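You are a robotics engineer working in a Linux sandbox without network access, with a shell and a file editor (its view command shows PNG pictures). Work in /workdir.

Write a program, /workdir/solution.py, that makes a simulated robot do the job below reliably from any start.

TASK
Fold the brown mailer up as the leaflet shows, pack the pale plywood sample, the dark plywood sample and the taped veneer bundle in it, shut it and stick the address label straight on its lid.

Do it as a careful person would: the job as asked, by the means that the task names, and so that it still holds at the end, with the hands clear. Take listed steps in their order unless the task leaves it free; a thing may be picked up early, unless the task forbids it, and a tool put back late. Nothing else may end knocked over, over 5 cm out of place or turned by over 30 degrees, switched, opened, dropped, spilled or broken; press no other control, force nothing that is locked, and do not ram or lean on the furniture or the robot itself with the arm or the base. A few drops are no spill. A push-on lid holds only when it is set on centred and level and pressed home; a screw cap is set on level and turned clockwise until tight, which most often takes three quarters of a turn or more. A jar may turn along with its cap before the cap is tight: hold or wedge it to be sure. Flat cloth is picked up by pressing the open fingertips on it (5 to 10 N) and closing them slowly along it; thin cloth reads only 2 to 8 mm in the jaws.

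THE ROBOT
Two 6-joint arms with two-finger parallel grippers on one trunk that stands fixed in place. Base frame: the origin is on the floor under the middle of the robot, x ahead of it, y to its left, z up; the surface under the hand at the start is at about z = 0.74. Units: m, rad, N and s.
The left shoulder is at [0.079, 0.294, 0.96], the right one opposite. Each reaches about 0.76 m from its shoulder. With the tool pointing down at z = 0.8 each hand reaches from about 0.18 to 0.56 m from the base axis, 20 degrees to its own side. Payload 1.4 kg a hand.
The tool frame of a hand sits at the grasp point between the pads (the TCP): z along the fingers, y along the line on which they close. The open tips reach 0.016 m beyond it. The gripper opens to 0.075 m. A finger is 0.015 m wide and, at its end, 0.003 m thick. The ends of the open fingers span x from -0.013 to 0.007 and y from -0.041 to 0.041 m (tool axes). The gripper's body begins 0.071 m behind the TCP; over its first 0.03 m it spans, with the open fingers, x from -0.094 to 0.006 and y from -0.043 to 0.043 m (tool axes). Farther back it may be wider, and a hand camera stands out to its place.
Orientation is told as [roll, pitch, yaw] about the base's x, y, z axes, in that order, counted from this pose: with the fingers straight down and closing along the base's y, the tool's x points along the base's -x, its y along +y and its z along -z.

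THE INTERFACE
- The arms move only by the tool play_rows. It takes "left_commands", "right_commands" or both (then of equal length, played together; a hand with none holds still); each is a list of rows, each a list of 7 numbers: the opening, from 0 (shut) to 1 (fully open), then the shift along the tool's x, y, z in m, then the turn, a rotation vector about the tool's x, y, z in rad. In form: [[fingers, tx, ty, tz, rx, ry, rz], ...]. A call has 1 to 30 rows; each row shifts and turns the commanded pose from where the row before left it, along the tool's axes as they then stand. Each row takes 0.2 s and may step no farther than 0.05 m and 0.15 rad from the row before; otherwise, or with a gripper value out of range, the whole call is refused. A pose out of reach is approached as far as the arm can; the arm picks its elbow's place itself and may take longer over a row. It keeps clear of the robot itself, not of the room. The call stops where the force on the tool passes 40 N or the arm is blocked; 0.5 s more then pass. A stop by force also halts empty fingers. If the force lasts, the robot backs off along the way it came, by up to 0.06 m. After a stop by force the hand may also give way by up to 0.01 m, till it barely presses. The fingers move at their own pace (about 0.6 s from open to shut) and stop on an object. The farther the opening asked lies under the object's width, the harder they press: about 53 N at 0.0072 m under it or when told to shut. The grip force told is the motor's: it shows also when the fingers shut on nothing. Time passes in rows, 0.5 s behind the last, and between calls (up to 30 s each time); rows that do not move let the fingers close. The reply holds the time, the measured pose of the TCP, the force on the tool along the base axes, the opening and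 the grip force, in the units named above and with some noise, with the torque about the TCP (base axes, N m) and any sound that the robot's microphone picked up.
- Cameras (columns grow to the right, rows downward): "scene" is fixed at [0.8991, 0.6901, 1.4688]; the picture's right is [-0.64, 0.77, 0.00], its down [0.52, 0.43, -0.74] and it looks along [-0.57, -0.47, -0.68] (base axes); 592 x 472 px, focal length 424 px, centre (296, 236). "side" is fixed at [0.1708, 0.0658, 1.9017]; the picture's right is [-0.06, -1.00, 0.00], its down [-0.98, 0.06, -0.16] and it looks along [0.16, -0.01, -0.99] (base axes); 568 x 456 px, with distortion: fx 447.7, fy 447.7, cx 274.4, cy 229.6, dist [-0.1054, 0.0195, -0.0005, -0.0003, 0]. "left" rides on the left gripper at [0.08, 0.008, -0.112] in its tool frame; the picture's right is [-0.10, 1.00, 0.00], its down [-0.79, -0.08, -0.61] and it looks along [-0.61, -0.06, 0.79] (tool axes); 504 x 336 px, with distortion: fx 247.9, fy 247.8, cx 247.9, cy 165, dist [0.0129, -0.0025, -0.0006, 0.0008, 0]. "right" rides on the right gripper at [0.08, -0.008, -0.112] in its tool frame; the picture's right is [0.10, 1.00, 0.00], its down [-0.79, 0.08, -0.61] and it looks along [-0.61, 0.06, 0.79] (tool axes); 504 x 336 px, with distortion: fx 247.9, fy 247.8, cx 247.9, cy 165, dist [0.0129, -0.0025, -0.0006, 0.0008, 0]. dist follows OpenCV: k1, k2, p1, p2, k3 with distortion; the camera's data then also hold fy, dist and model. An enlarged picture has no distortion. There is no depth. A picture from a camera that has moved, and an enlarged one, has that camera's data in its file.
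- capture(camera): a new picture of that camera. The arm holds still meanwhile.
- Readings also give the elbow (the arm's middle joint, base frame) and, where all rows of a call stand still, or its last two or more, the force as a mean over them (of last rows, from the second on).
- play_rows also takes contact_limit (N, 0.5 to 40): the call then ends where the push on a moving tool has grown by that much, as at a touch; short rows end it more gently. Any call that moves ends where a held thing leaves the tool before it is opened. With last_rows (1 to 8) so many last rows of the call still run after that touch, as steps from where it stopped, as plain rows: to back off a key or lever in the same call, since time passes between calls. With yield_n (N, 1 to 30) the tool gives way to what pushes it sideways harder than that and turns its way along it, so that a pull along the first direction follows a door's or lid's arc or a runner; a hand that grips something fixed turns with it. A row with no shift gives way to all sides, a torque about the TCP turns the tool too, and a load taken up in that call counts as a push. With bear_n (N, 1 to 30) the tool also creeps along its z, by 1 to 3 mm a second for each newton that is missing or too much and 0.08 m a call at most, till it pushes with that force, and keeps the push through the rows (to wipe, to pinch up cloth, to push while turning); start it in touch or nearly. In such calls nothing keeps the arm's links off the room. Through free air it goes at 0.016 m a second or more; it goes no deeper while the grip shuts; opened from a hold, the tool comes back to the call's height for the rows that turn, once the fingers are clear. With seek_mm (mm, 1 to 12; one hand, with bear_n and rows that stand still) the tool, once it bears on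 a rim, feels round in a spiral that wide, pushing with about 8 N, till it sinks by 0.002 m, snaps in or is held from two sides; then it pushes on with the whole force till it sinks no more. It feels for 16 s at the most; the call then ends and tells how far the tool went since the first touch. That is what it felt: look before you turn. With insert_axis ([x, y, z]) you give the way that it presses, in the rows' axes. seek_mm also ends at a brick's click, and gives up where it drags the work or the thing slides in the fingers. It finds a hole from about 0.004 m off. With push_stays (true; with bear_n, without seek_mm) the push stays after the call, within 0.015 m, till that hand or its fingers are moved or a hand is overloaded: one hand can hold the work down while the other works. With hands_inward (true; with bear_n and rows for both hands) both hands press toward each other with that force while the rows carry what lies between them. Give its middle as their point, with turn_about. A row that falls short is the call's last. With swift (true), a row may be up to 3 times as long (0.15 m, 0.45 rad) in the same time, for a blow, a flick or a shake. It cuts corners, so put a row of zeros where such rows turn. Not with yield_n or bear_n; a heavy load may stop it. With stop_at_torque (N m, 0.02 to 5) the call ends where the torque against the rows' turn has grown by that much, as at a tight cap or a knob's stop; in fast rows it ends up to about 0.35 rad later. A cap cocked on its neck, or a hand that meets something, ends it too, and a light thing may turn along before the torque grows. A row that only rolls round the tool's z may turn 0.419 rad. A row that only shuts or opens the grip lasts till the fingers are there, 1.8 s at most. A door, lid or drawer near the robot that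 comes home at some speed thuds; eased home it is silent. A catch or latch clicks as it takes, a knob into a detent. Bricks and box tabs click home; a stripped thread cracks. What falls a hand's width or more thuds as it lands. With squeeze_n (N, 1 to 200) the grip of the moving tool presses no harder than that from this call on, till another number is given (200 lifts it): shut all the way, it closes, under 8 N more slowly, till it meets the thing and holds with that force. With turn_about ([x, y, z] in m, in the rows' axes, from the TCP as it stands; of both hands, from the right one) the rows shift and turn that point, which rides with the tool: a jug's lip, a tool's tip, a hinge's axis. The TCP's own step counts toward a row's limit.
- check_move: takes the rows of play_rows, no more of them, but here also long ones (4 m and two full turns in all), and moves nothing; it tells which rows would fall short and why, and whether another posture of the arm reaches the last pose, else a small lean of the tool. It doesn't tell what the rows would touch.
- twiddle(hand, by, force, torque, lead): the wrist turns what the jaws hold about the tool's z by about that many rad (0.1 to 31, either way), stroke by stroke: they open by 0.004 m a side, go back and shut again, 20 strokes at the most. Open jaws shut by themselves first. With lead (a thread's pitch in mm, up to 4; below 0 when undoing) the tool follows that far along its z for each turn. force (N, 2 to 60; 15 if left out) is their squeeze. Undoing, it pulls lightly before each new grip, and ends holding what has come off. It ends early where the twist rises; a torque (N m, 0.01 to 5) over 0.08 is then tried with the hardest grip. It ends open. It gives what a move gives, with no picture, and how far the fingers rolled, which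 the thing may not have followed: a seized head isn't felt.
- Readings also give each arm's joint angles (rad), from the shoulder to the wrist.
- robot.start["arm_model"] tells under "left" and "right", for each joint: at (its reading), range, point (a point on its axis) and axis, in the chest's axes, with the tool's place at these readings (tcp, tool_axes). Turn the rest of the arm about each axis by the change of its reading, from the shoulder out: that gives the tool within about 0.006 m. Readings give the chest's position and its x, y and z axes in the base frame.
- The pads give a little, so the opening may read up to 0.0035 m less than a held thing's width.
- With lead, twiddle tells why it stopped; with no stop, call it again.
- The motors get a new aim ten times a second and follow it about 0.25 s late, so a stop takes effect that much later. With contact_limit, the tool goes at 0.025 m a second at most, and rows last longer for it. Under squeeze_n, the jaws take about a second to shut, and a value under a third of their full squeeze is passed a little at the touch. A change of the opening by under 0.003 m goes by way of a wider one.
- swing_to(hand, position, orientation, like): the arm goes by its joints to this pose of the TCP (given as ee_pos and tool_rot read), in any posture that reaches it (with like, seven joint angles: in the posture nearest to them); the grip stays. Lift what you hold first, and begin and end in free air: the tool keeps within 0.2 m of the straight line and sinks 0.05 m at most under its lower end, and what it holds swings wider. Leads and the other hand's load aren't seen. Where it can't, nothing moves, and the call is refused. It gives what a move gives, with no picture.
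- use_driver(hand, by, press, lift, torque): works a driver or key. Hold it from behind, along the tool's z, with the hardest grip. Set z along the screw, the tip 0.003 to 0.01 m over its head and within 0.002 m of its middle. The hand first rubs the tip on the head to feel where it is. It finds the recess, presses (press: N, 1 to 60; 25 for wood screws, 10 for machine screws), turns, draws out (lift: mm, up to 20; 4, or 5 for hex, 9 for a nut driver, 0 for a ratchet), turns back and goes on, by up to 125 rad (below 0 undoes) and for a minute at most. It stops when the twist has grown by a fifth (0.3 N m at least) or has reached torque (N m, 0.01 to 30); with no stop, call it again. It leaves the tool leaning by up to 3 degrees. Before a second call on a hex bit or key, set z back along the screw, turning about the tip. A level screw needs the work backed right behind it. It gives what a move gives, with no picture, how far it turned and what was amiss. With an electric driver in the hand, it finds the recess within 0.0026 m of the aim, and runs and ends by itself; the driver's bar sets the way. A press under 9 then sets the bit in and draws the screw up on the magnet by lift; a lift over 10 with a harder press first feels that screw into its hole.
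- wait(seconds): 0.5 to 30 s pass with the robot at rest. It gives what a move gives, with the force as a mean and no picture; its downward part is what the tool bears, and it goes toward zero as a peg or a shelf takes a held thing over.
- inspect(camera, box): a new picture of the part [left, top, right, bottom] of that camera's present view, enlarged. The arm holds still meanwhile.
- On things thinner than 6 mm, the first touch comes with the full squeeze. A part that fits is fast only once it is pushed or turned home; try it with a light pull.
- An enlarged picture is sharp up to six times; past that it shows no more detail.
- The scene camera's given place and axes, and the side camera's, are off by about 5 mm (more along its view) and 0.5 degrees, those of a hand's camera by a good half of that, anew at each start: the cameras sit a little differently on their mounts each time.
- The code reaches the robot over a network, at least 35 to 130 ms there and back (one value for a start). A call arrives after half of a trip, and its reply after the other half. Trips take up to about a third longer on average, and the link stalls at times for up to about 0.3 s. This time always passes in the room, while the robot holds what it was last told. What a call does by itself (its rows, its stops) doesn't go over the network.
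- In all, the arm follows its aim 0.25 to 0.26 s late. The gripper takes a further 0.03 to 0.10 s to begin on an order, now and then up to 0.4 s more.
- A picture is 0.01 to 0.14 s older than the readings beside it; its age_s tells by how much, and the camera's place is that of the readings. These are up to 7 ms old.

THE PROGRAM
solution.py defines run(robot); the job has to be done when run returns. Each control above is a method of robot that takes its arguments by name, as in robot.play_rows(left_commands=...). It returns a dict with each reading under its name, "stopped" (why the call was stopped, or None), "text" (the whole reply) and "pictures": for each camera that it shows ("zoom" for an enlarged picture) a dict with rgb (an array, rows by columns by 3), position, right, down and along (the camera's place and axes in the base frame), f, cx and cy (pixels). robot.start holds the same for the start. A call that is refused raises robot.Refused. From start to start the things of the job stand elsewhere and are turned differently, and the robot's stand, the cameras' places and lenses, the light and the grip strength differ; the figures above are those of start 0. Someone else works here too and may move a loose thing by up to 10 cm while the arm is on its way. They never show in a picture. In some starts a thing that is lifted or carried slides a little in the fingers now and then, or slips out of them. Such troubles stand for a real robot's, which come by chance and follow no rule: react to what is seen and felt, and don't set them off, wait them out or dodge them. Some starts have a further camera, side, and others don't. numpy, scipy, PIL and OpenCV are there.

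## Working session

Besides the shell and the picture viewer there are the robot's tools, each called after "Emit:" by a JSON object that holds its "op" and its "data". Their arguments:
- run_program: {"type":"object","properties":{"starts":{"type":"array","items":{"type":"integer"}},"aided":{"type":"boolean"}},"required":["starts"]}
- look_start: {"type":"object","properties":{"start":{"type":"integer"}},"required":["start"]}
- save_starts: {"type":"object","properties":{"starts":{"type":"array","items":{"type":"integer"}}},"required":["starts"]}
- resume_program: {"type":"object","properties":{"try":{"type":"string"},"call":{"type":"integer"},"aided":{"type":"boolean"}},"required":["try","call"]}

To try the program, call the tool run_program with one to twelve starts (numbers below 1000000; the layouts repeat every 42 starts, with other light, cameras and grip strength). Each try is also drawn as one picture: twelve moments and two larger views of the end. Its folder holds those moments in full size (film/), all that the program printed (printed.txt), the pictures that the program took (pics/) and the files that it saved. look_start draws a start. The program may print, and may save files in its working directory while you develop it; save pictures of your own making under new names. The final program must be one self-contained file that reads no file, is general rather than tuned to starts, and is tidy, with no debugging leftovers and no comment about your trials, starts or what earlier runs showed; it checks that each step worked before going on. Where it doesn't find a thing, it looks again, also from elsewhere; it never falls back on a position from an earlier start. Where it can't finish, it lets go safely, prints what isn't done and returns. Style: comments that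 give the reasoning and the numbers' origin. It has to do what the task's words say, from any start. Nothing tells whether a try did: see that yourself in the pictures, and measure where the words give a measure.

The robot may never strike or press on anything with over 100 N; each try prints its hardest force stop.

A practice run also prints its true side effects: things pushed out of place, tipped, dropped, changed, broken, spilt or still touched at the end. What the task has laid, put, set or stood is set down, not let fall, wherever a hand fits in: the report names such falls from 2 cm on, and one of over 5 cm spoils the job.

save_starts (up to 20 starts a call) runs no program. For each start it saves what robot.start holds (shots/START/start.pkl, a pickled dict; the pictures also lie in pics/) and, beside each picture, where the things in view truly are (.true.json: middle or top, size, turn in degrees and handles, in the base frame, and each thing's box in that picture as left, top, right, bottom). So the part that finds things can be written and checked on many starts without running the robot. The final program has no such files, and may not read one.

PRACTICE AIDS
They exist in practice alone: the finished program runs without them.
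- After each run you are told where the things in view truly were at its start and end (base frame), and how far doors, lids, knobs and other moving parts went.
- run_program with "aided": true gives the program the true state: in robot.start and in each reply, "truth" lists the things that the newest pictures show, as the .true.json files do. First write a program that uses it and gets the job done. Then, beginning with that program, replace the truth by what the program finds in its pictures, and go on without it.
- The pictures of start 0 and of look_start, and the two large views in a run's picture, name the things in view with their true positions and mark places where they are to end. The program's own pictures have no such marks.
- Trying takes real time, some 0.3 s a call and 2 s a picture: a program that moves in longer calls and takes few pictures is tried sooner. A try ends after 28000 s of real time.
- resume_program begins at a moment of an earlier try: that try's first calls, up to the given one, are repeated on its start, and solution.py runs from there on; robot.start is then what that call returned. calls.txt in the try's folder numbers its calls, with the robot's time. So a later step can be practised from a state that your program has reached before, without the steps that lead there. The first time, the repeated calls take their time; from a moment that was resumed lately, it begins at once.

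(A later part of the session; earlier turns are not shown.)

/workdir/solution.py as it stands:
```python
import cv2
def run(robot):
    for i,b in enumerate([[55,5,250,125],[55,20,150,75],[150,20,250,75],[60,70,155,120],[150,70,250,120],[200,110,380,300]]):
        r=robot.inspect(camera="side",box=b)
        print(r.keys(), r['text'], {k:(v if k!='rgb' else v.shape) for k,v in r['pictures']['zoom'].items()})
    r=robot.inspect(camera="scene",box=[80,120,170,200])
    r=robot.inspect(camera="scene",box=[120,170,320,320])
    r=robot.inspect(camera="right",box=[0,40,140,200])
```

```bash
cd /workdir; mkdir -p src
cat > src/x0.py <<'E'
import numpy as np, cv2, time
from scipy.spatial.transform import Rotation as Rot
np.set_printoptions(precision=4,suppress=True,linewidth=200)
R0=np.diag([-1.,1.,-1.])
def rpy(r,p,y): return Rot.from_euler('xyz',[r,p,y]).as_matrix()@R0
class B:
    def __init__(s,robot):
        s.r=robot; s.last=robot.start
        s.cmd={h:s.pose(h) for h in('left','right')}; s.g={'left':1.,'right':1.}
    def pose(s,h): return np.array(s.last[h+'_ee_pos']),rpy(*s.last[h+'_tool_rot'])
    def rows(s,h,p,R,g,n):
        p0,Rc=s.cmd[h]; rv=Rot.from_matrix(Rc.T@R).as_rotvec()/n; out=[]
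        for i in range(n):
            out.append([g]+list(Rc.T@(p-p0)/n)+list(rv)); Rc=Rc@Rot.from_rotvec(rv).as_matrix()
        return out
    def go(s,v=0.04,**k):
        T={h:k.pop(h) for h in('left','right') if h in k}; n=1
        for h,(p,R,g) in T.items():
            n=max(n,int(np.ceil(np.linalg.norm(np.array(p)-s.cmd[h][0])/v)),int(np.ceil(Rot.from_matrix(s.cmd[h][1].T@R).magnitude()/0.14)))
        a={h+'_commands':s.rows(h,np.array(p),R,g,n) for h,(p,R,g) in T.items()}
        s.last=s.r.play_rows(**a,**k)
        for h,(p,R,g) in T.items():
            s.cmd[h]=(np.array(p),R); q,Q=s.pose(h)
            print(h,'err',(q-p)*1000,np.degrees(Rot.from_matrix(Q@R.T).as_rotvec()),s.last[h+'_force'],s.last['stopped'],s.last['t'])
def proj(c,P):
    d=np.array(P)-c['position']; z=d@c['along']; x=d@c['right']/z; y=d@c['down']/z
    if 'dist' in c:
        k=c['dist']; r2=x*x+y*y; f=1+k[0]*r2+k[1]*r2*r2; x,y=x*f,y*f
    return np.array([c['cx']+c['f']*x,c['cy']+c['f']*y]),z
def zoom(b,cam,P,w):
    c=b.r.start['pictures'][cam]; u,z=proj(c,P); h=w*c['f']/z/2
    return b.r.inspect(camera=cam,box=[int(u[0]-h),int(u[1]-h*.8),int(u[0]+h),int(u[1]+h*.8)])
def run(robot):
    b=B(robot); t0=time.time()
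    b.go(left=([0.3,0.52,0.98],rpy(0,0,0.5),1),right=([0.25,-0.5,0.98],rpy(0,0,-0.5),1))
    print(b.last['text']); print(b.last.keys(), b.last['pictures'].keys()); print([t['name'] for t in b.last['truth']] if isinstance(b.last['truth'],list) else b.last['truth'].keys())
    for i in range(3):
        b.last=robot.play_rows(left_commands=[[1,0,0,0,0,0,0]]); print(b.last['left_ee_pos'],b.last['left_tool_rot'],b.last['t'],time.time()-t0)
    zoom(b,'side',[0.42,0.02,0.74],0.66)
    for P in ([0.3,0.14],[0.38,-0.12],[0.5,0.13],[0.55,-0.03]): zoom(b,'side',P+[0.74],0.3)
    for g in (1,0):
      for yaw in (0.69-1.571,0.69,0.69+1.0):
        b.go(left=([0.42,0.3,1.0],rpy(0,0,yaw),g))
        b.last=robot.play_rows(left_commands=[[g,0,0,0,0,0,0]]*4); print(b.last['left_ee_pos'],b.last['left_tool_rot'],b.last['left_opening'],b.last['t'],time.time()-t0)
        zoom(b,'scene',[0.44,0.3,1.06],0.3)
    print(robot.check_move(left_commands=[[1,-0.5,0,0,0,0,0]]))
    print(robot.capture(camera='left').keys())
E
cp src/x0.py solution.py
```

```text
(no output)
```

Emit:
{"op": "run_program", "data": {"starts": [0], "aided": true}}

```text
start 0: the program ran to its end; ended at 33 s after 29 calls; force stops 0; side effects: none; picture: runs/006_start0/film.png
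truly, at the start (base frame, m): brown mailer middle [0.357, -0.001, 0.741], turned -69.0 degrees; pale plywood sample middle [0.334, 0.464, 0.749], turned 77.0 degrees; brown mailer inside top [0.361, 0.001, 0.743], turned -69.0 degrees; dark plywood sample middle [0.476, 0.33, 0.749], turned -155.0 degrees; taped veneer bundle middle [0.26, -0.249, 0.749], turned -9.0 degrees; address label middle [0.382, -0.344, 0.815], turned -123.0 degrees; brown mailer right front ear middle [0.317, -0.152, 0.741], turned to -0.0 degrees (shut 90.0, open 0.0); brown mailer left wall top middle [0.297, 0.158, 0.741], turned to 0.0 degrees (shut 90.0, open 0.0); brown mailer left inner wall middle [0.285, 0.19, 0.741], turned to 0.0 degrees (shut 90.0, open 0.0); brown mailer left back ear middle [0.398, 0.151, 0.741], turned to 0.0 degrees (shut 90.0, open 0.0); brown mailer left outer wall middle [0.31, 0.126, 0.741], turned to 0.0 degrees (shut 90.0, open 0.0); brown mailer front wall middle [0.271, -0.034, 0.741], turned to 0.0 degrees (shut 90.0, open 0.0); brown mailer right outer wall middle [0.405, -0.127, 0.741], turned to 0.0 degrees (shut 90.0, open 0.0); brown mailer right wall top middle [0.418, -0.16, 0.741], turned to 0.0 degrees (shut 90.0, open 0.0); brown mailer left lid wing middle [0.49, 0.173, 0.741], turned to 0.0 degrees (shut 90.0, open 0.0); brown mailer right inner wall middle [0.43, -0.192, 0.741], turned to 0.0 degrees (shut 90.0, open 0.0)
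truly, at the end (base frame, m): brown mailer middle [0.357, -0.001, 0.741], turned -69.0 degrees; pale plywood sample middle [0.334, 0.464, 0.749], turned 77.0 degrees; brown mailer inside top [0.361, 0.001, 0.743], turned -69.0 degrees; dark plywood sample middle [0.476, 0.33, 0.749], turned -155.0 degrees; taped veneer bundle middle [0.26, -0.249, 0.749], turned -9.0 degrees; address label middle [0.382, -0.344, 0.815], turned -123.0 degrees; label feeder middle [0.414, -0.364, 0.777], turned -123.0 degrees; brown mailer left lid wing middle [0.49, 0.173, 0.741], turned to 0.0 degrees (shut 90.0, open 0.0); brown mailer left back ear middle [0.398, 0.151, 0.741], turned to 0.0 degrees (shut 90.0, open 0.0); brown mailer left inner wall middle [0.285, 0.19, 0.741], turned to 0.0 degrees (shut 90.0, open 0.0); brown mailer left wall top middle [0.297, 0.158, 0.741], turned to 0.0 degrees (shut 90.0, open 0.0); brown mailer left outer wall middle [0.31, 0.126, 0.741], turned to 0.0 degrees (shut 90.0, open 0.0); brown mailer lid middle [0.53, 0.065, 0.741], turned to -0.0 degrees (shut 90.0, open 0.0); brown mailer back wall middle [0.444, 0.032, 0.741], turned to -0.0 degrees (shut 90.0, open 0.0); brown mailer tuck flap middle [0.612, 0.096, 0.741], turned to -0.0 degrees (shut 90.0, open 0.0); brown mailer left front ear middle [0.226, 0.086, 0.741], turned to -0.0 degrees (shut 90.0, open 0.0)
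truly, parts that move: brown mailer right front ear turns from 90 (shut) to 0 (open) degrees: -0 at the start, -0 to -0 on the way, -0 at the end; brown mailer left wall top turns from 90 (shut) to 0 (open) degrees: 0 at the start, 0 to 0 on the way, 0 at the end; brown mailer left inner wall turns from 90 (shut) to 0 (open) degrees: 0 at the start, 0 to 0 on the way, 0 at the end; brown mailer left back ear turns from 90 (shut) to 0 (open) degrees: 0 at the start, 0 to 0 on the way, 0 at the end; brown mailer left outer wall turns from 90 (shut) to 0 (open) degrees: 0 at the start, 0 to 0 on the way, 0 at the end; brown mailer front wall turns from 90 (shut) to 0 (open) degrees: 0 at the start, 0 to 0 on the way, 0 at the end; brown mailer right outer wall turns from 90 (shut) to 0 (open) degrees: 0 at the start, 0 to 0 on the way, 0 at the end; brown mailer right wall top turns from 90 (shut) to 0 (open) degrees: 0 at the start, 0 to 0 on the way, 0 at the end
ple', 'centre': [0.476, 0.33, 0.749], 'size': [0.1, 0.048, 0.018], 'yaw': -155.0, 'tilt': 0, 'foot_top_z': [0.74, 0.758]}, {'name': 'taped veneer bundle', 'centre': [0.26, -0.249, 0.749], 'size': [0.101, 0.048, 0.018], 'yaw': -9.0, 'tilt': 0, 'foot_top_z': [0.74, 0.758]}, {'name': 'address label', 'centre': [0.382, -0.344, 0.815], 'size': [0.066, 0.09, 0.0], 'yaw': -123.0, 'tilt': 0, 'foot_top_z': [0.814, 0.816]}, {'name': 'label feeder', 'centre': [0.414, -0.364, 0.777], 'size': [0.12, 0.118, 0.075], 'yaw': -123.0, 'tilt': 0, 'foot_top_z': [0.74, 0.815]}, {'name': 'brown mailer left lid wing', 'centre': [0.49, 0.173, 0.741], 'handles': [[0.494, 0.199, 0.741]], 'moves': 'turns', 'axis': [0.94, 0.35, 0.0], 'pivot': [0.496, 0.15, 0.741], 'now': 0.0, 'shut_open': [90.0, 0.0]}, {'name': 'brown mailer left back ear',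 'centre': [0.398, 0.151, 0.741], 'handles': [[0.386, 0.17, 0.741]], 'moves': 'turns', 'axis': [0.94, 0.35, 0.0], 'pivot': [0.41, 0.126, 0.741], 'now': 0.0, 'shut_open': [90.0, 0.0]}, {'name': 'brown mailer left inner wall', 'centre': [0.285, 0.19, 0.741], 'handles': [[0.277, 0.212, 0.741]], 'moves': 'turns', 'axis': [0.94, 0.35, 0.0], 'pivot': [0.296, 0.161, 0.741], 'now': 0.0, 'shut_open': [90.0, 0.0]}, {'name': 'brown mailer left wall top', 'centre': [0.297, 0.158, 0.741], 'moves': 'turns', 'axis': [0.94, 0.35, 0.0], 'pivot': [0.298, 0.155, 0.741], 'now': 0.0, 'shut_open': [90.0, 0.0]}, {'name': 'brown mailer left outer wall', 'centre': [0.31, 0.126, 0.741], 'moves': 'turns', 'axis': [0.94, 0.35, 0.0], 'pivot': [0.321, 0.096, 0.741], 'now': 0.0, 'shut_open': [90.0, 0.0]}, {'name': 'brown mailer lid', 'centre': [0.53, 0.065, 0.741], 'moves': 'turns', 'axis': [0.35, -0.94, 0.0], 'pivot': [0.474, 0.043, 0.741], 'now': -0.0, 'shut_open': [90.0, 0.0]}, {'name': 'brown mailer back wall', 'centre': [0.444, 0.032, 0.741], 'moves': 'turns', 'axis': [0.35, -0.94, 0.0], 'pivot': [0.415, 0.021, 0.741], 'now': -0.0, 'shut_open': [90.0, 0.0]}, {'name': 'brown mailer tuck flap', 'centre': [0.612, 0.096, 0.741], 'handles': [[0.631, 0.103, 0.741]], 'moves': 'turns', 'axis': [0.35, -0.94, 0.0], 'pivot': [0.586, 0.086, 0.741], 'now': -0.0, 'shut_open': [90.0, 0.0]}, {'name': 'brown mailer left front ear', 'centre': [0.226, 0.086, 0.741], 'handles': [[0.222, 0.108, 0.741]], 'moves': 'turns', 'axis': [0.94, 0.35, 0.0], 'pivot': [0.234, 0.059, 0.741], 'now': -0.0, 'shut_open': [90.0, 0.0]}], 'pictures': {}}
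dict_keys(['stopped', 'text', 'taken', 'truth', 'pictures'])
```

```bash
cd /workdir; cut -c1-420 runs/006_start0/printed.txt; ls runs/006_start0/pics | tr '\n' ' '; cat runs/006_start0/calls.txt | head -30
```

```text
left err [-0.6 -0.1  0.8] [-0.0457 -0.1555 -0.0574] [-2.9, -3.6, -2.1] None 2.9
right err [-2.   1.5  1.3] [-0.5624  0.0464 -0.0583] [-0.4, 2.5, -1.4] None 2.9
t: 2.9
left_ee_pos: [0.2994, 0.5199, 0.9808]
left_tool_rot: [-0.002, -0.002, 0.499]
left_force: [-2.9, -3.6, -2.1]
left_wrist_torque: [0.03, -0.06, 0.03]
left_opening: 0.075
left_grasp_force: 0.0
left_joint angles: [-0.716, 0.37, 0.0, 1.381, 1.389, 1.569, -0.215]
left_elbow: [0.1476, 0.3771, 1.2047]
right_ee_pos: [0.248, -0.4985, 0.9813]
right_tool_rot: [-0.009, -0.004, -0.501]
right_force: [-0.4, 2.5, -1.4]
right_wrist_torque: [-0.05, -0.03, -0.03]
right_opening: 0.075
right_grasp_force: 0.1
right_joint angles: [-0.766, 0.161, 0.0, 1.646, 1.33, 1.578, -0.265]
right_elbow: [0.1062, -0.3421, 1.2236]
left joints allow a turn about the tool's z of: [1.92, -2.269]
right joints allow a turn about the tool's z of: [2.443, -1.745]
chest position: [-0.0001, -0.0, 0.96]
chest axes: [[1.0, 0.0, 0.0], [0.0, 1.0, 0.0], [0.0, 0.0, 1.0]]
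dict_keys(['stopped', 'text', 't', 'left_ee_pos', 'left_tool_rot', 'left_force', 'left_wrist_torque', 'left_opening', 'left_grasp_force', 'left_joint angles', 'left_elbow', 'right_ee_pos', 'right_tool_rot', 'right_force', 'right_wrist_torque', 'right_opening', 'right_grasp_force', 'right_joint angles', 'right_elbow', "left joints allow a turn about the tool's z of", "right joints allow a turn about the tool's z of", 
['brown mailer', 'pale plywood sample', 'brown mailer inside', 'dark plywood sample', 'taped veneer bundle', 'address label', 'label feeder', 'brown mailer left inner wall', 'brown mailer right front ear', 'brown mailer right inner wall', 'brown mailer left wall top', 'brown mailer right wall top', 'brown mailer left back ear']
[0.2996, 0.5201, 0.9809] [0.0, -0.004, 0.499] 3.7 3.651979446411133
[0.2996, 0.5201, 0.9809] [0.0, -0.004, 0.499] 4.5 4.407562494277954
[0.2997, 0.5201, 0.9809] [0.0, -0.004, 0.499] 5.3 5.304920196533203
left err [-1.1  2.5  2.6] [-0.1256 -0.4766  0.3448] [-4.6, -0.2, -3.2] None 8.5
[0.419, 0.3023, 1.003] [0.002, -0.004, -0.876] 0.075 9.9 13.908762454986572
left err [ 1.5 -1.1 -4.4] [-0.0324  0.4918 -0.4594] [3.2, 0.0, 0.5] None 13.1
[0.4215, 0.2988, 0.9955] [0.005, 0.009, 0.682] 0.075 14.5 19.17348289489746
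left err [-0.1 -0.4 -2.6] [ 0.0348  0.6962 -0.4577] [3.5, 1.2, 1.0] None 16.8
[0.4197, 0.2997, 0.9973] [0.014, -0.002, 1.683] 0.075 18.3 23.934807300567627
left err [ 0.6  0.5 -3.6] [-0.0367  0.4915  0.574 ] [4.3, -0.8, 1.2] None 23.0
[0.4204, 0.3004, 0.9963] [-0.007, 0.007, -0.871] 0.0 24.4 31.00851345062256
left err [ 2.3 -0.4 -4.3] [-0.0927  0.2943 -0.5159] [1.2, -0.4, 0.6] None 27.6
[0.4222, 0.2997, 0.9957] [0.002, 0.005, 0.681] 0.0 29.1 36.40735626220703
left err [-0.2 -0.6 -2.2] [-0.0595  0.5122 -0.4011] [3.7, 0.8, 0.7] None 31.5
[0.4196, 0.2995, 0.9977] [0.011, 0.0, 1.683] 0.0 33.0 40.921096324920654
{'stopped': None, 'text': 'left hand would fall short: row 1 (row 1: joint 4 at its end (1 is at the shoulder); short by 0.311 m and 0.0 rad; no clear posture reaches the last pose from here)', 'left hand would fall short': 'row 1 (row 1: joint 4 at its end (1 is at the shoulder); short by 0.311 m and 0.0 rad; no clear posture reaches the last pose from here)', 'truth': [{'name': 'brown mailer', 'centre': [0.357, -0.
dict_keys(['stopped', 'text', 'taken', 'truth', 'pictures'])
000_left.json 000_left.png 000_right.json 000_right.png 000_scene.json 000_scene.png 000_side.json 000_side.png 006_zoom.json 006_zoom.png 007_zoom.json 007_zoom.png 008_zoom.json 008_zoom.png 009_zoom.json 009_zoom.png 010_zoom.json 010_zoom.png 013_zoom.json 013_zoom.png 017_zoom.json 017_zoom.png 021_zoom.json 021_zoom.png 025_zoom.json 025_zoom.png 028_zoom.json 028_zoom.png 032_zoom.json 032_zoom.png 034_left.json 034_left.png 1 2.9 s play_rows
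2 3.7 s play_rows
3 4.5 s play_rows
4 5.3 s play_rows
5 5.4 s inspect
6 5.5 s inspect
7 5.7 s inspect
8 5.8 s inspect
9 5.9 s inspect
10 8.5 s play_rows
11 9.9 s play_rows
12 10.0 s inspect
13 13.1 s play_rows
14 14.5 s play_rows
15 14.6 s inspect
16 16.8 s play_rows
17 18.3 s play_rows
18 18.4 s inspect
19 23.0 s play_rows
20 24.4 s play_rows
21 24.6 s inspect
22 27.6 s play_rows
23 29.1 s play_rows
24 29.3 s inspect
25 31.5 s play_rows
26 33.0 s play_rows
27 33.1 s inspect
28 33.2 s check_move
29 33.3 s capture
```

```bash
cd /workdir; cat > tools/vz.py <<'E'
import cv2,numpy as np,json,glob,sys
def load(f):
    c=json.load(open(f.replace('.png','.json'))); c={k:(np.array(v) if isinstance(v,list) else v) for k,v in c.items()}
    c['bgr']=cv2.imread(f); c['rgb']=c['bgr'][...,::-1]; return c
def proj(c,P):
    d=np.array(P,float)-c['position']; z=d@c['along']; x=d@c['right']/z; y=d@c['down']/z
    if 'dist' in c:
        k=c['dist']; r2=x*x+y*y; f=1+k[0]*r2+k[1]*r2*r2
        x,y=x*f+2*k[2]*x*y+k[3]*(r2+2*x*x),y*f+k[2]*(r2+2*y*y)+2*k[3]*x*y
    return np.stack([c['cx']+c['f']*x,c['cy']+c.get('fy',c['f'])*y],-1)
def sheet(fs,out,cols=3,w=568,h=454,label=True):
    ims=[]
    for f in fs:
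        i=cv2.imread(f) if isinstance(f,str) else f
        s=min(w/i.shape[1],h/i.shape[0]); i=cv2.resize(i,None,fx=s,fy=s,interpolation=cv2.INTER_CUBIC if s>1 else cv2.INTER_AREA)
        o=np.zeros((h,w,3),np.uint8); o[:i.shape[0],:i.shape[1]]=i[:h,:w]
        if label and isinstance(f,str): cv2.putText(o,f.split('/')[-1][:-4],(4,16),0,0.55,(0,255,255),2)
        ims.append(o)
    while len(ims)%cols: ims.append(np.zeros((h,w,3),np.uint8))
    cv2.imwrite(out,np.vstack([np.hstack(ims[i:i+cols]) for i in range(0,len(ims),cols)]))
if __name__=='__main__':
    # vz.py run pattern [from to] [cols] [w]
    d=sorted(glob.glob(f'/workdir/runs/{sys.argv[1]}*'))[0]
    fs=sorted(glob.glob(f'{d}/pics/*{sys.argv[2]}*.png'))
    fs=[f for f in fs if not f.split('/')[-1].startswith('000')]
    a=sys.argv[3] if len(sys.argv)>3 else ':'
    fs=eval(f'fs[{a}]') if ':' in a else [fs[int(i)] for i in a.split(',')]
    cols=int(sys.argv[4]) if len(sys.argv)>4 else 3; w=int(sys.argv[5]) if len(sys.argv)>5 else 500
    print(len(fs)); sheet(fs,'/workdir/view/s.png',cols,w,int(w*0.8))
E
python3 - <<'E'
import sys; sys.path.insert(0,'tools')
from vz import *
fs=sorted(glob.glob('runs/006_start0/pics/*zoom.png'))
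sheet(fs[5:],'view/s.png',3,592,472)
c=load(fs[0])
y=np.radians(-69.3); R=np.array([[np.cos(y),-np.sin(y),0],[np.sin(y),np.cos(y),0],[0,0,1]])
X,Y=np.meshgrid(np.arange(-0.26,0.26,0.0004),np.arange(0.32,-0.14,-0.0004))
P=np.stack([X,Y,0*X],-1)@R.T+[0.357,-0.001,0.743]
out=None
for f in fs[:5]:
    c=load(f); u=proj(c,P).astype(np.float32)
    im=cv2.remap(c['bgr'],u[...,0]-.5,u[...,1]-.5,cv2.INTER_CUBIC); m=(u[...,0]>3)&(u[...,0]<565)&(u[...,1]>3)&(u[...,1]<450)
    if out is None: out=im
    else: out[m]=im[m]
cv2.imwrite('view/rect.png',out)
E
```

```text
(no output)
```

View /workdir/view/s.png

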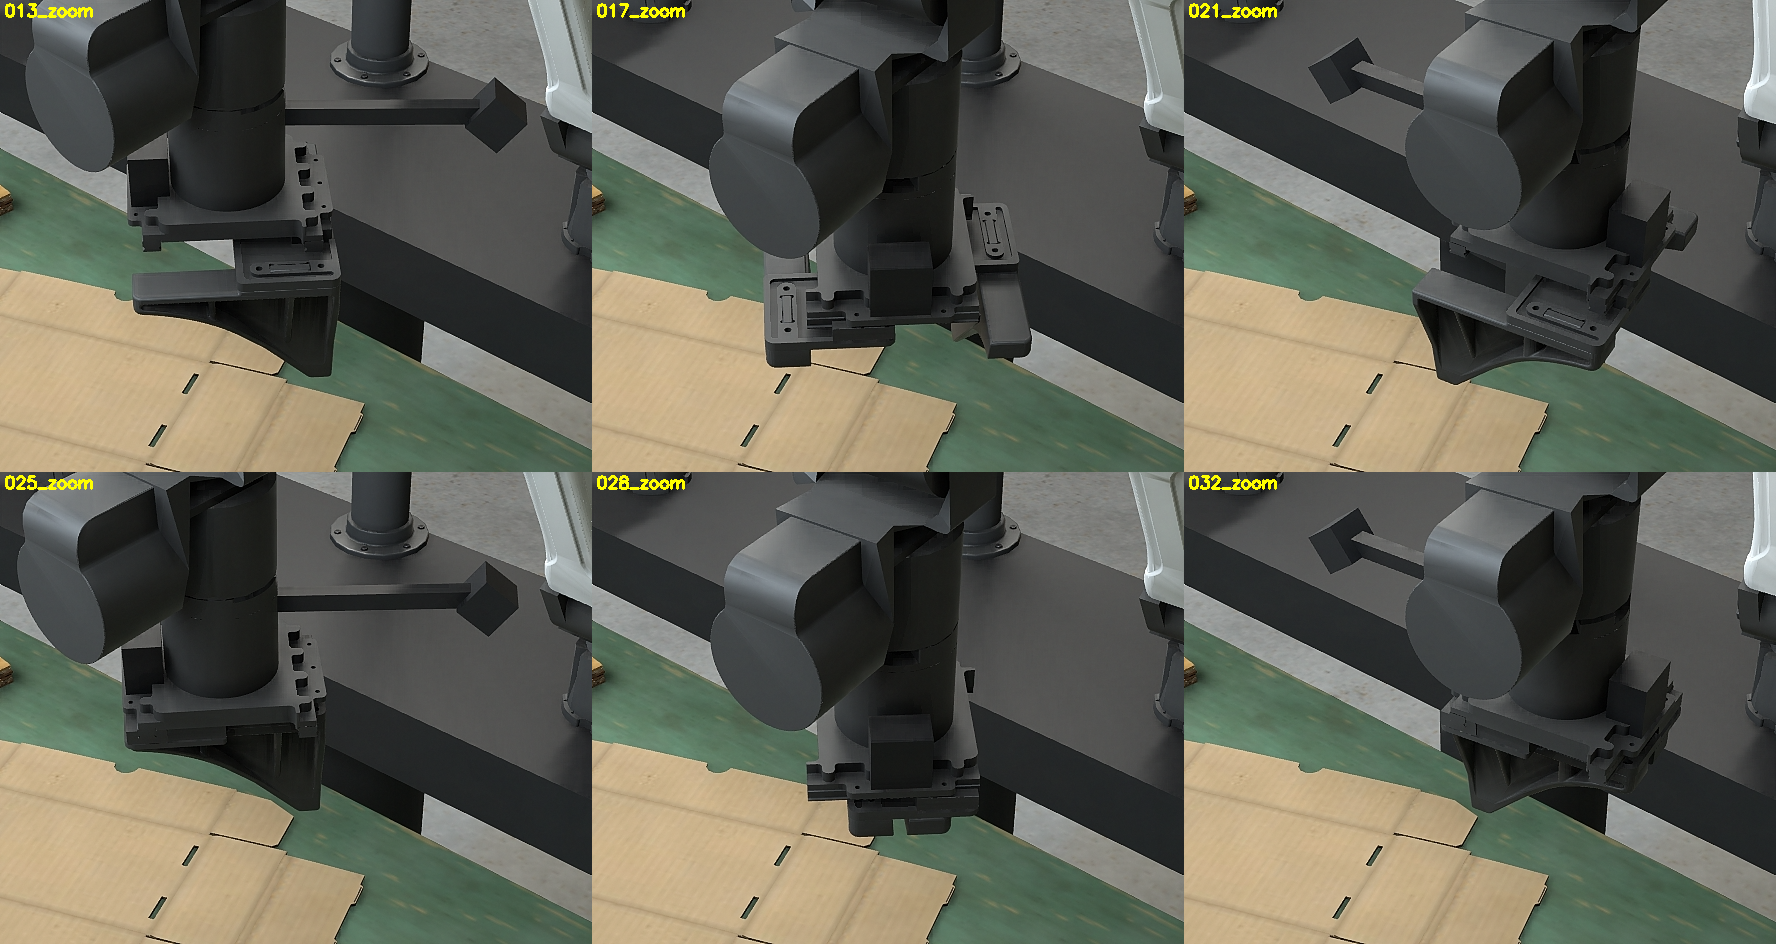

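View /workdir/view/rect.png

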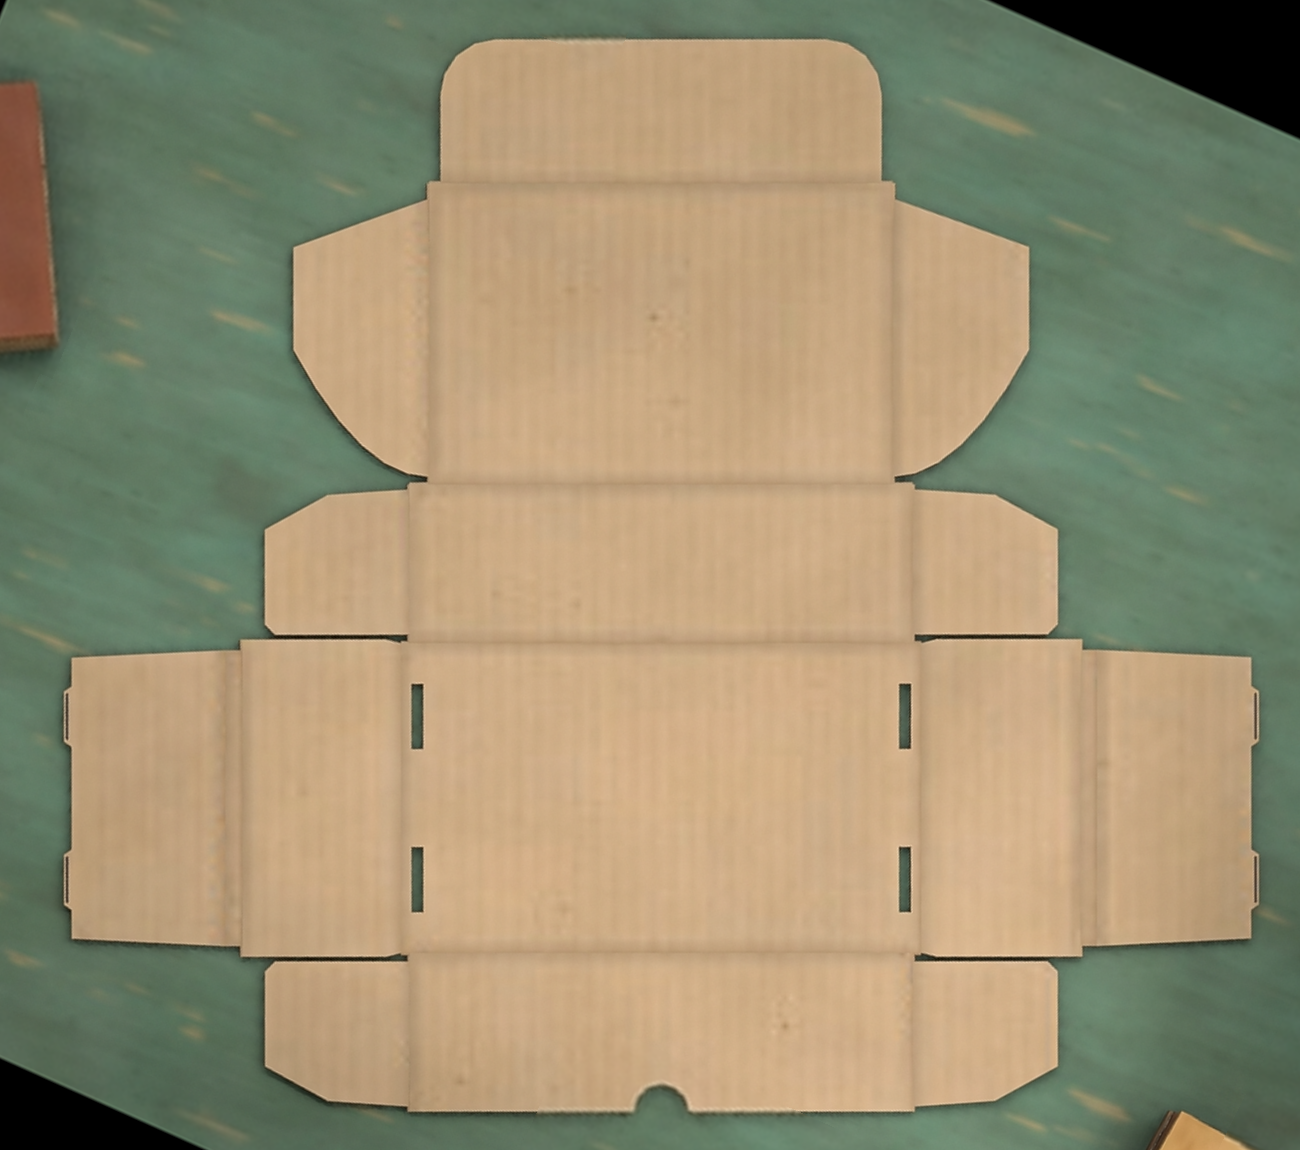

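```bash
cd /workdir; python3 - <<'E'
s=open('src/x0.py').read()
s=s[:s.index('def run(robot)')]
s+='''
def run(robot):
    b=B(robot); t0=time.time()
    b.go(left=([0.3,0.52,0.98],rpy(0,0,0.5),1),right=([0.25,-0.5,0.98],rpy(0,0,-0.5),1))
    c=robot.start['pictures']['side']
    P=np.array([0.52,0.0,1.0])
    v=c['position']-P; v/=np.linalg.norm(v)
    z=np.array([0.8,-0.6,0]); z-=v*(z@v); z/=np.linalg.norm(z)
    for g in (1,0):
      for k in (0,1):
        if k==0: x=-v; y=np.cross(z,x)
        else: y=v; x=np.cross(y,z)
        R=np.stack([x,y,z],1)
        if k==0 and g==1: 
            b.go(left=(P,rpy(0,-0.8,-0.64),g))
        b.go(left=(P,R,g))
        b.last=robot.play_rows(left_commands=[[g,0,0,0,0,0,0]]*4); print('POSE',b.last['left_ee_pos'],b.last['left_tool_rot'],b.last['left_opening'],b.last['t'],time.time()-t0,b.last['left_joint angles'])
        zoom(b,'side',P-z*0.03,0.17)
        zoom(b,'side',P-z*0.09,0.36)
        robot.capture(camera='left')
'''
open('solution.py','w').write(s)
E
```

```text
(no output)
```

Emit:
{"op": "run_program", "data": {"starts": [0,4,8]}}

```text
start 0: the program ran to its end; ended at 24 s after 22 calls; force stops 0; side effects: none; picture: runs/007_start0/film.png
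truly, at the start (base frame, m): brown mailer middle [0.357, -0.001, 0.741], turned -69.0 degrees; pale plywood sample middle [0.334, 0.464, 0.749], turned 77.0 degrees; brown mailer inside top [0.361, 0.001, 0.743], turned -69.0 degrees; dark plywood sample middle [0.476, 0.33, 0.749], turned -155.0 degrees; taped veneer bundle middle [0.26, -0.249, 0.749], turned -9.0 degrees; address label middle [0.382, -0.344, 0.815], turned -123.0 degrees; brown mailer right front ear middle [0.317, -0.152, 0.741], turned to -0.0 degrees (shut 90.0, open 0.0); brown mailer left wall top middle [0.297, 0.158, 0.741], turned to 0.0 degrees (shut 90.0, open 0.0); brown mailer left inner wall middle [0.285, 0.19, 0.741], turned to 0.0 degrees (shut 90.0, open 0.0); brown mailer left back ear middle [0.398, 0.151, 0.741], turned to 0.0 degrees (shut 90.0, open 0.0); brown mailer left outer wall middle [0.31, 0.126, 0.741], turned to 0.0 degrees (shut 90.0, open 0.0); brown mailer front wall middle [0.271, -0.034, 0.741], turned to 0.0 degrees (shut 90.0, open 0.0); brown mailer right outer wall middle [0.405, -0.127, 0.741], turned to 0.0 degrees (shut 90.0, open 0.0); brown mailer right wall top middle [0.418, -0.16, 0.741], turned to 0.0 degrees (shut 90.0, open 0.0); brown mailer left lid wing middle [0.49, 0.173, 0.741], turned to 0.0 degrees (shut 90.0, open 0.0); brown mailer right inner wall middle [0.43, -0.192, 0.741], turned to 0.0 degrees (shut 90.0, open 0.0)
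truly, at the end (base frame, m): brown mailer middle [0.357, -0.001, 0.741], turned -69.0 degrees; pale plywood sample middle [0.334, 0.464, 0.749], turned 77.0 degrees; brown mailer inside top [0.361, 0.001, 0.743], turned -69.0 degrees; dark plywood sample middle [0.476, 0.33, 0.749], turned -155.0 degrees; taped veneer bundle middle [0.26, -0.249, 0.749], turned -9.0 degrees; address label middle [0.382, -0.344, 0.815], turned -123.0 degrees; brown mailer right lid wing middle [0.572, -0.043, 0.741], turned to 0.0 degrees (shut 90.0, open 0.0); brown mailer lid middle [0.53, 0.065, 0.741], turned to -0.0 degrees (shut 90.0, open 0.0); brown mailer back wall middle [0.444, 0.032, 0.741], turned to -0.0 degrees (shut 90.0, open 0.0); brown mailer right back ear middle [0.488, -0.087, 0.741], turned to 0.0 degrees (shut 90.0, open 0.0); brown mailer tuck flap middle [0.612, 0.096, 0.741], turned to -0.0 degrees (shut 90.0, open 0.0); label feeder middle [0.414, -0.364, 0.777], turned -123.0 degrees; brown mailer left lid wing middle [0.49, 0.173, 0.741], turned to 0.0 degrees (shut 90.0, open 0.0); brown mailer right outer wall middle [0.405, -0.127, 0.741], turned to 0.0 degrees (shut 90.0, open 0.0); brown mailer right wall top middle [0.418, -0.16, 0.741], turned to 0.0 degrees (shut 90.0, open 0.0); brown mailer left back ear middle [0.398, 0.151, 0.741], turned to 0.0 degrees (shut 90.0, open 0.0)
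truly, parts that move: brown mailer right front ear turns from 90 (shut) to 0 (open) degrees: -0 at the start, -0 to -0 on the way, -0 at the end; brown mailer left wall top turns from 90 (shut) to 0 (open) degrees: 0 at the start, 0 to 0 on the way, 0 at the end; brown mailer left inner wall turns from 90 (shut) to 0 (open) degrees: 0 at the start, 0 to 0 on the way, 0 at the end; brown mailer left back ear turns from 90 (shut) to 0 (open) degrees: 0 at the start, 0 to 0 on the way, 0 at the end; brown mailer left outer wall turns from 90 (shut) to 0 (open) degrees: 0 at the start, 0 to 0 on the way, 0 at the end; brown mailer front wall turns from 90 (shut) to 0 (open) degrees: 0 at the start, 0 to 0 on the way, 0 at the end; brown mailer right outer wall turns from 90 (shut) to 0 (open) degrees: 0 at the start, 0 to 0 on the way, 0 at the end; brown mailer right wall top turns from 90 (shut) to 0 (open) degrees: 0 at the start, 0 to 0 on the way, 0 at the end
left err [-0.4 -0.3  0.7] [ 0.293  -0.2969  0.0577] [-1.8, -2.3, -1.4] None 3.0
right err [-2.5  0.7  1.1] [-0.4115 -0.0365  0.0566] [-1.1, 2.6, -1.6] None 3.0
left err [-1.7  2.5  0.9] [-0.0622  0.1174  0.1632] [-4.0, 2.3, -1.6] None 6.7
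left err [ 0.5 -1.4  7.4] [0.3066 0.9688 0.111 ] [-0.6, 0.4, 2.2] None 8.9
POSE [0.5205, -0.0014, 1.0072] [2.648, -1.213, 2.963] 0.075 10.3 8.245049238204956 [0.545, 0.579, 0.0, 2.192, -1.518, 1.426, -0.127]
left err [1.9 0.2 9.3] [-43.0971  38.0559 -18.918 ] [-0.4, 0.4, 1.5] None 12.3
POSE [0.5219, 0.0001, 1.0093] [2.03, -0.82, -2.622] 0.075 13.7 13.568256139755249 [0.593, 0.599, 0.0, 2.192, -1.529, 1.466, -0.663]
left err [-1.3 -2.9  3.1] [-42.5757  38.5717 -18.374 ] [-3.2, 1.1, 2.1] None 17.3
POSE [0.5187, -0.003, 1.0031] [-1.946, -0.665, 1.108] 0.0001 18.8 19.63356351852417 [0.447, 0.653, 0.0, 2.14, -1.524, 1.328, 0.946]
left err [ 2.1 -1.5  7.4] [-43.0787  38.5973 -18.7787] [0.0, 0.8, 1.7] None 22.1
POSE [0.5221, -0.0015, 1.0073] [2.021, -0.827, -2.615] 0.0001 23.5 25.29759931564331 [0.595, 0.599, 0.0, 2.189, -1.517, 1.468, -0.66]

start 4: the program ran to its end; ended at 23 s after 22 calls; force stops 0; side effects: none; picture: runs/007_start4/film.png
truly, at the start (base frame, m): brown mailer middle [0.322, 0.089, 0.741], turned -105.0 degrees; pale plywood sample middle [0.249, 0.47, 0.749], turned -109.0 degrees; brown mailer inside top [0.326, 0.088, 0.743], turned -105.0 degrees; dark plywood sample middle [0.434, 0.461, 0.749], turned 38.0 degrees; taped veneer bundle middle [0.294, -0.247, 0.749], turned 131.0 degrees; address label middle [0.515, -0.251, 0.815], turned -56.0 degrees; brown mailer right outer wall middle [0.286, -0.041, 0.741], turned to 0.0 degrees (shut 90.0, open 0.0); brown mailer right wall top middle [0.277, -0.075, 0.741], turned to 0.0 degrees (shut 90.0, open 0.0); brown mailer left front ear middle [0.267, 0.236, 0.741], turned to -0.0 degrees (shut 90.0, open 0.0); brown mailer right inner wall middle [0.268, -0.108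, 0.741], turned to 0.0 degrees (shut 90.0, open 0.0); brown mailer left outer wall middle [0.357, 0.22, 0.741], turned to 0.0 degrees (shut 90.0, open 0.0); brown mailer left wall top middle [0.367, 0.253, 0.741], turned to 0.0 degrees (shut 90.0, open 0.0); brown mailer right front ear middle [0.2, -0.009, 0.741], turned to -0.0 degrees (shut 90.0, open 0.0); brown mailer left inner wall middle [0.376, 0.286, 0.741], turned to 0.0 degrees (shut 90.0, open 0.0); brown mailer right back ear middle [0.377, -0.058, 0.741], turned to 0.0 degrees (shut 90.0, open 0.0); brown mailer left back ear middle [0.444, 0.188, 0.741], turned to 0.0 degrees (shut 90.0, open 0.0)
truly, at the end (base frame, m): brown mailer middle [0.322, 0.089, 0.741], turned -105.0 degrees; pale plywood sample middle [0.249, 0.47, 0.749], turned -109.0 degrees; brown mailer inside top [0.326, 0.088, 0.743], turned -105.0 degrees; dark plywood sample middle [0.434, 0.461, 0.749], turned 38.0 degrees; taped veneer bundle middle [0.294, -0.247, 0.749], turned 131.0 degrees; address label middle [0.515, -0.251, 0.815], turned -56.0 degrees; brown mailer lid middle [0.5, 0.041, 0.741], turned to -0.0 degrees (shut 90.0, open 0.0); brown mailer tuck flap middle [0.584, 0.018, 0.741], turned to -0.0 degrees (shut 90.0, open 0.0); brown mailer right lid wing middle [0.47, -0.071, 0.741], turned to 0.0 degrees (shut 90.0, open 0.0); brown mailer back wall middle [0.412, 0.065, 0.741], turned to -0.0 degrees (shut 90.0, open 0.0); brown mailer left lid wing middle [0.531, 0.152, 0.741], turned to 0.0 degrees (shut 90.0, open 0.0); brown mailer right back ear middle [0.377, -0.058, 0.741], turned to 0.0 degrees (shut 90.0, open 0.0); label feeder middle [0.547, -0.23, 0.777], turned -56.0 degrees; brown mailer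 left back ear middle [0.444, 0.188, 0.741], turned to 0.0 degrees (shut 90.0, open 0.0); brown mailer right outer wall middle [0.286, -0.041, 0.741], turned to 0.0 degrees (shut 90.0, open 0.0); brown mailer right wall top middle [0.277, -0.075, 0.741], turned to 0.0 degrees (shut 90.0, open 0.0)
truly, parts that move: brown mailer right outer wall turns from 90 (shut) to 0 (open) degrees: 0 at the start, 0 to 0 on the way, 0 at the end; brown mailer right wall top turns from 90 (shut) to 0 (open) degrees: 0 at the start, 0 to 0 on the way, 0 at the end; brown mailer left front ear turns from 90 (shut) to 0 (open) degrees: -0 at the start, -0 to -0 on the way, -0 at the end; brown mailer right inner wall turns from 90 (shut) to 0 (open) degrees: 0 at the start, 0 to 0 on the way, 0 at the end; brown mailer left outer wall turns from 90 (shut) to 0 (open) degrees: 0 at the start, 0 to 0 on the way, 0 at the end; brown mailer left wall top turns from 90 (shut) to 0 (open) degrees: 0 at the start, 0 to 0 on the way, 0 at the end; brown mailer right front ear turns from 90 (shut) to 0 (open) degrees: -0 at the start, -0 to -0 on the way, -0 at the end; brown mailer left inner wall turns from 90 (shut) to 0 (open) degrees: 0 at the start, 0 to 0 on the way, 0 at the end
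left err [-0.7 -0.9  0.3] [ 0.0826 -0.1507  0.1719] [-2.5, -3.0, -1.6] None 3.0
right err [ 1.8  0.2 -1.6] [-0.3615 -0.0627 -0.3443] [-2.0, 2.9, -1.6] None 3.0
left err [-3.   2.5  1.4] [-0.3525  0.3297  0.3092] [-4.2, 2.7, -1.7] None 6.5
left err [-0.1 -1.2  6.8] [1.4474 2.6895 0.4504] [-1.0, 0.4, 1.2] None 8.9
POSE [0.52, -0.0011, 1.0067] [2.705, -1.22, 2.911] 0.0748 10.3 8.255532264709473 [0.546, 0.581, 0.0, 2.196, -1.525, 1.433, -0.108]
left err [1.5 0.2 6.9] [-41.4297  39.501  -19.5781] [-0.1, 0.5, 0.9] None 12.0
POSE [0.5214, -0.0001, 1.0067] [2.03, -0.837, -2.62] 0.0748 13.4 14.139013528823853 [0.595, 0.6, 0.0, 2.194, -1.525, 1.475, -0.648]
left err [ 1.  -1.5  4.9] [-41.3725  39.4564 -19.2916] [-2.0, 0.3, 1.8] None 16.5
POSE [0.5211, -0.0015, 1.005] [-1.949, -0.646, 1.112] 0.0 17.8 20.264915943145752 [0.443, 0.656, 0.0, 2.133, -1.527, 1.332, 0.965]
left err [ 2.9 -0.3  8.3] [-41.8659  39.2302 -19.8961] [-0.5, 1.1, 1.6] None 21.0
POSE [0.5229, -0.0004, 1.0083] [2.045, -0.838, -2.632] 0.0 22.3 26.071679830551147 [0.595, 0.606, 0.0, 2.187, -1.534, 1.475, -0.644]

start 8: the program ran to its end; ended at 22 s after 22 calls; force stops 0; side effects: none; picture: runs/007_start8/film.png
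truly, at the start (base frame, m): brown mailer middle [0.394, 0.018, 0.741], turned -116.0 degrees; pale plywood sample middle [0.363, 0.293, 0.749], turned 120.0 degrees; brown mailer inside top [0.398, 0.016, 0.743], turned -116.0 degrees; dark plywood sample middle [0.526, 0.448, 0.749], turned -57.0 degrees; taped veneer bundle middle [0.43, -0.428, 0.749], turned -118.0 degrees; address label middle [0.669, -0.284, 0.815], turned -123.0 degrees; brown mailer right wall top middle [0.319, -0.135, 0.741], turned to 0.0 degrees (shut 90.0, open 0.0); brown mailer right inner wall middle [0.304, -0.165, 0.741], turned to 0.0 degrees (shut 90.0, open 0.0); brown mailer right outer wall middle [0.335, -0.103, 0.741], turned to 0.0 degrees (shut 90.0, open 0.0); brown mailer right front ear middle [0.256, -0.056, 0.741], turned to -0.0 degrees (shut 90.0, open 0.0); brown mailer left front ear middle [0.368, 0.173, 0.741], turned to -0.0 degrees (shut 90.0, open 0.0); brown mailer right back ear middle [0.42, -0.137, 0.741], turned to 0.0 degrees (shut 90.0, open 0.0); brown mailer front wall middle [0.311, 0.059, 0.741], turned to 0.0 degrees (shut 90.0, open 0.0); brown mailer left outer wall middle [0.453, 0.139, 0.741], turned to 0.0 degrees (shut 90.0, open 0.0); brown mailer left wall top middle [0.469, 0.171, 0.741], turned to 0.0 degrees (shut 90.0, open 0.0); brown mailer back wall middle [0.478, -0.023, 0.741], turned to -0.0 degrees (shut 90.0, open 0.0)
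truly, at the end (base frame, m): brown mailer middle [0.394, 0.018, 0.741], turned -116.0 degrees; pale plywood sample middle [0.363, 0.293, 0.749], turned 120.0 degrees; brown mailer inside top [0.398, 0.016, 0.743], turned -116.0 degrees; dark plywood sample middle [0.526, 0.448, 0.749], turned -57.0 degrees; taped veneer bundle middle [0.43, -0.428, 0.749], turned -118.0 degrees; address label middle [0.669, -0.284, 0.815], turned -123.0 degrees; brown mailer back wall middle [0.478, -0.023, 0.741], turned to -0.0 degrees (shut 90.0, open 0.0); brown mailer lid middle [0.56, -0.063, 0.741], turned to -0.0 degrees (shut 90.0, open 0.0); brown mailer left back ear middle [0.532, 0.092, 0.741], turned to 0.0 degrees (shut 90.0, open 0.0); brown mailer left lid wing middle [0.611, 0.04, 0.741], turned to 0.0 degrees (shut 90.0, open 0.0); brown mailer tuck flap middle [0.639, -0.102, 0.741], turned to -0.0 degrees (shut 90.0, open 0.0); brown mailer left outer wall middle [0.453, 0.139, 0.741], turned to 0.0 degrees (shut 90.0, open 0.0); brown mailer right lid wing middle [0.51, -0.167, 0.741], turned to 0.0 degrees (shut 90.0, open 0.0); brown mailer right back ear middle [0.42, -0.137, 0.741], turned to 0.0 degrees (shut 90.0, open 0.0); brown mailer left wall top middle [0.469, 0.171, 0.741], turned to 0.0 degrees (shut 90.0, open 0.0); brown mailer left inner wall middle [0.484, 0.201, 0.741], turned to 0.0 degrees (shut 90.0, open 0.0)
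truly, parts that move: brown mailer right wall top turns from 90 (shut) to 0 (open) degrees: 0 at the start, 0 to 0 on the way, 0 at the end; brown mailer right inner wall turns from 90 (shut) to 0 (open) degrees: 0 at the start, 0 to 0 on the way, 0 at the end; brown mailer right outer wall turns from 90 (shut) to 0 (open) degrees: 0 at the start, 0 to 0 on the way, 0 at the end; brown mailer right front ear turns from 90 (shut) to 0 (open) degrees: -0 at the start, -0 to -0 on the way, -0 at the end; brown mailer left front ear turns from 90 (shut) to 0 (open) degrees: -0 at the start, -0 to -0 on the way, -0 at the end; brown mailer right back ear turns from 90 (shut) to 0 (open) degrees: 0 at the start, 0 to 0 on the way, 0 at the end; brown mailer front wall turns from 90 (shut) to 0 (open) degrees: 0 at the start, 0 to 0 on the way, 0 at the end; brown mailer left outer wall turns from 90 (shut) to 0 (open) degrees: 0 at the start, 0 to 0 on the way, 0 at the end
left err [-1.6  0.8  1.6] [ 0.449  -0.3418  0.2302] [-3.0, -2.4, -2.1] None 2.6
right err [-1.7  1.7 -0.6] [ 0.0551  0.1005 -0.2292] [-0.9, 2.8, -1.4] None 2.6
left err [-1.2  2.6  1.5] [-0.3233  0.1664  0.3747] [-3.5, 2.9, -2.0] None 6.2
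left err [-0.4 -1.   5.5] [-0.4256  0.0791  0.2417] [-0.8, 0.0, 1.2] None 8.6
POSE [0.5196, -0.0009, 1.0054] [2.351, -1.136, -3.038] 0.0752 9.9 8.630147695541382 [0.545, 0.579, 0.0, 2.197, -1.511, 1.389, -0.262]
left err [ 0.7 -0.1  6.4] [-45.0359  41.4812 -18.5869] [0.2, 0.6, 0.6] None 11.5
POSE [0.5207, -0.0002, 1.0064] [1.977, -0.749, -2.599] 0.0752 12.9 13.635560750961304 [0.586, 0.602, 0.0, 2.199, -1.527, 1.421, -0.733]
left err [-0.3 -0.8  2. ] [-44.4157  41.8208 -18.1922] [-2.9, 0.3, 1.3] None 16.1
POSE [0.5197, -0.0007, 1.0022] [-1.958, -0.747, 1.101] 0.0 17.4 19.058164358139038 [0.431, 0.641, 0.0, 2.135, -1.497, 1.274, 0.873]
left err [1.8 0.2 7.4] [-45.0345  41.6612 -18.78  ] [-0.4, 0.4, 1.5] None 20.6
POSE [0.5218, 0.0002, 1.0073] [1.977, -0.751, -2.601] 0.0 22.0 24.200550079345703 [0.581, 0.602, 0.0, 2.194, -1.522, 1.415, -0.73]
```

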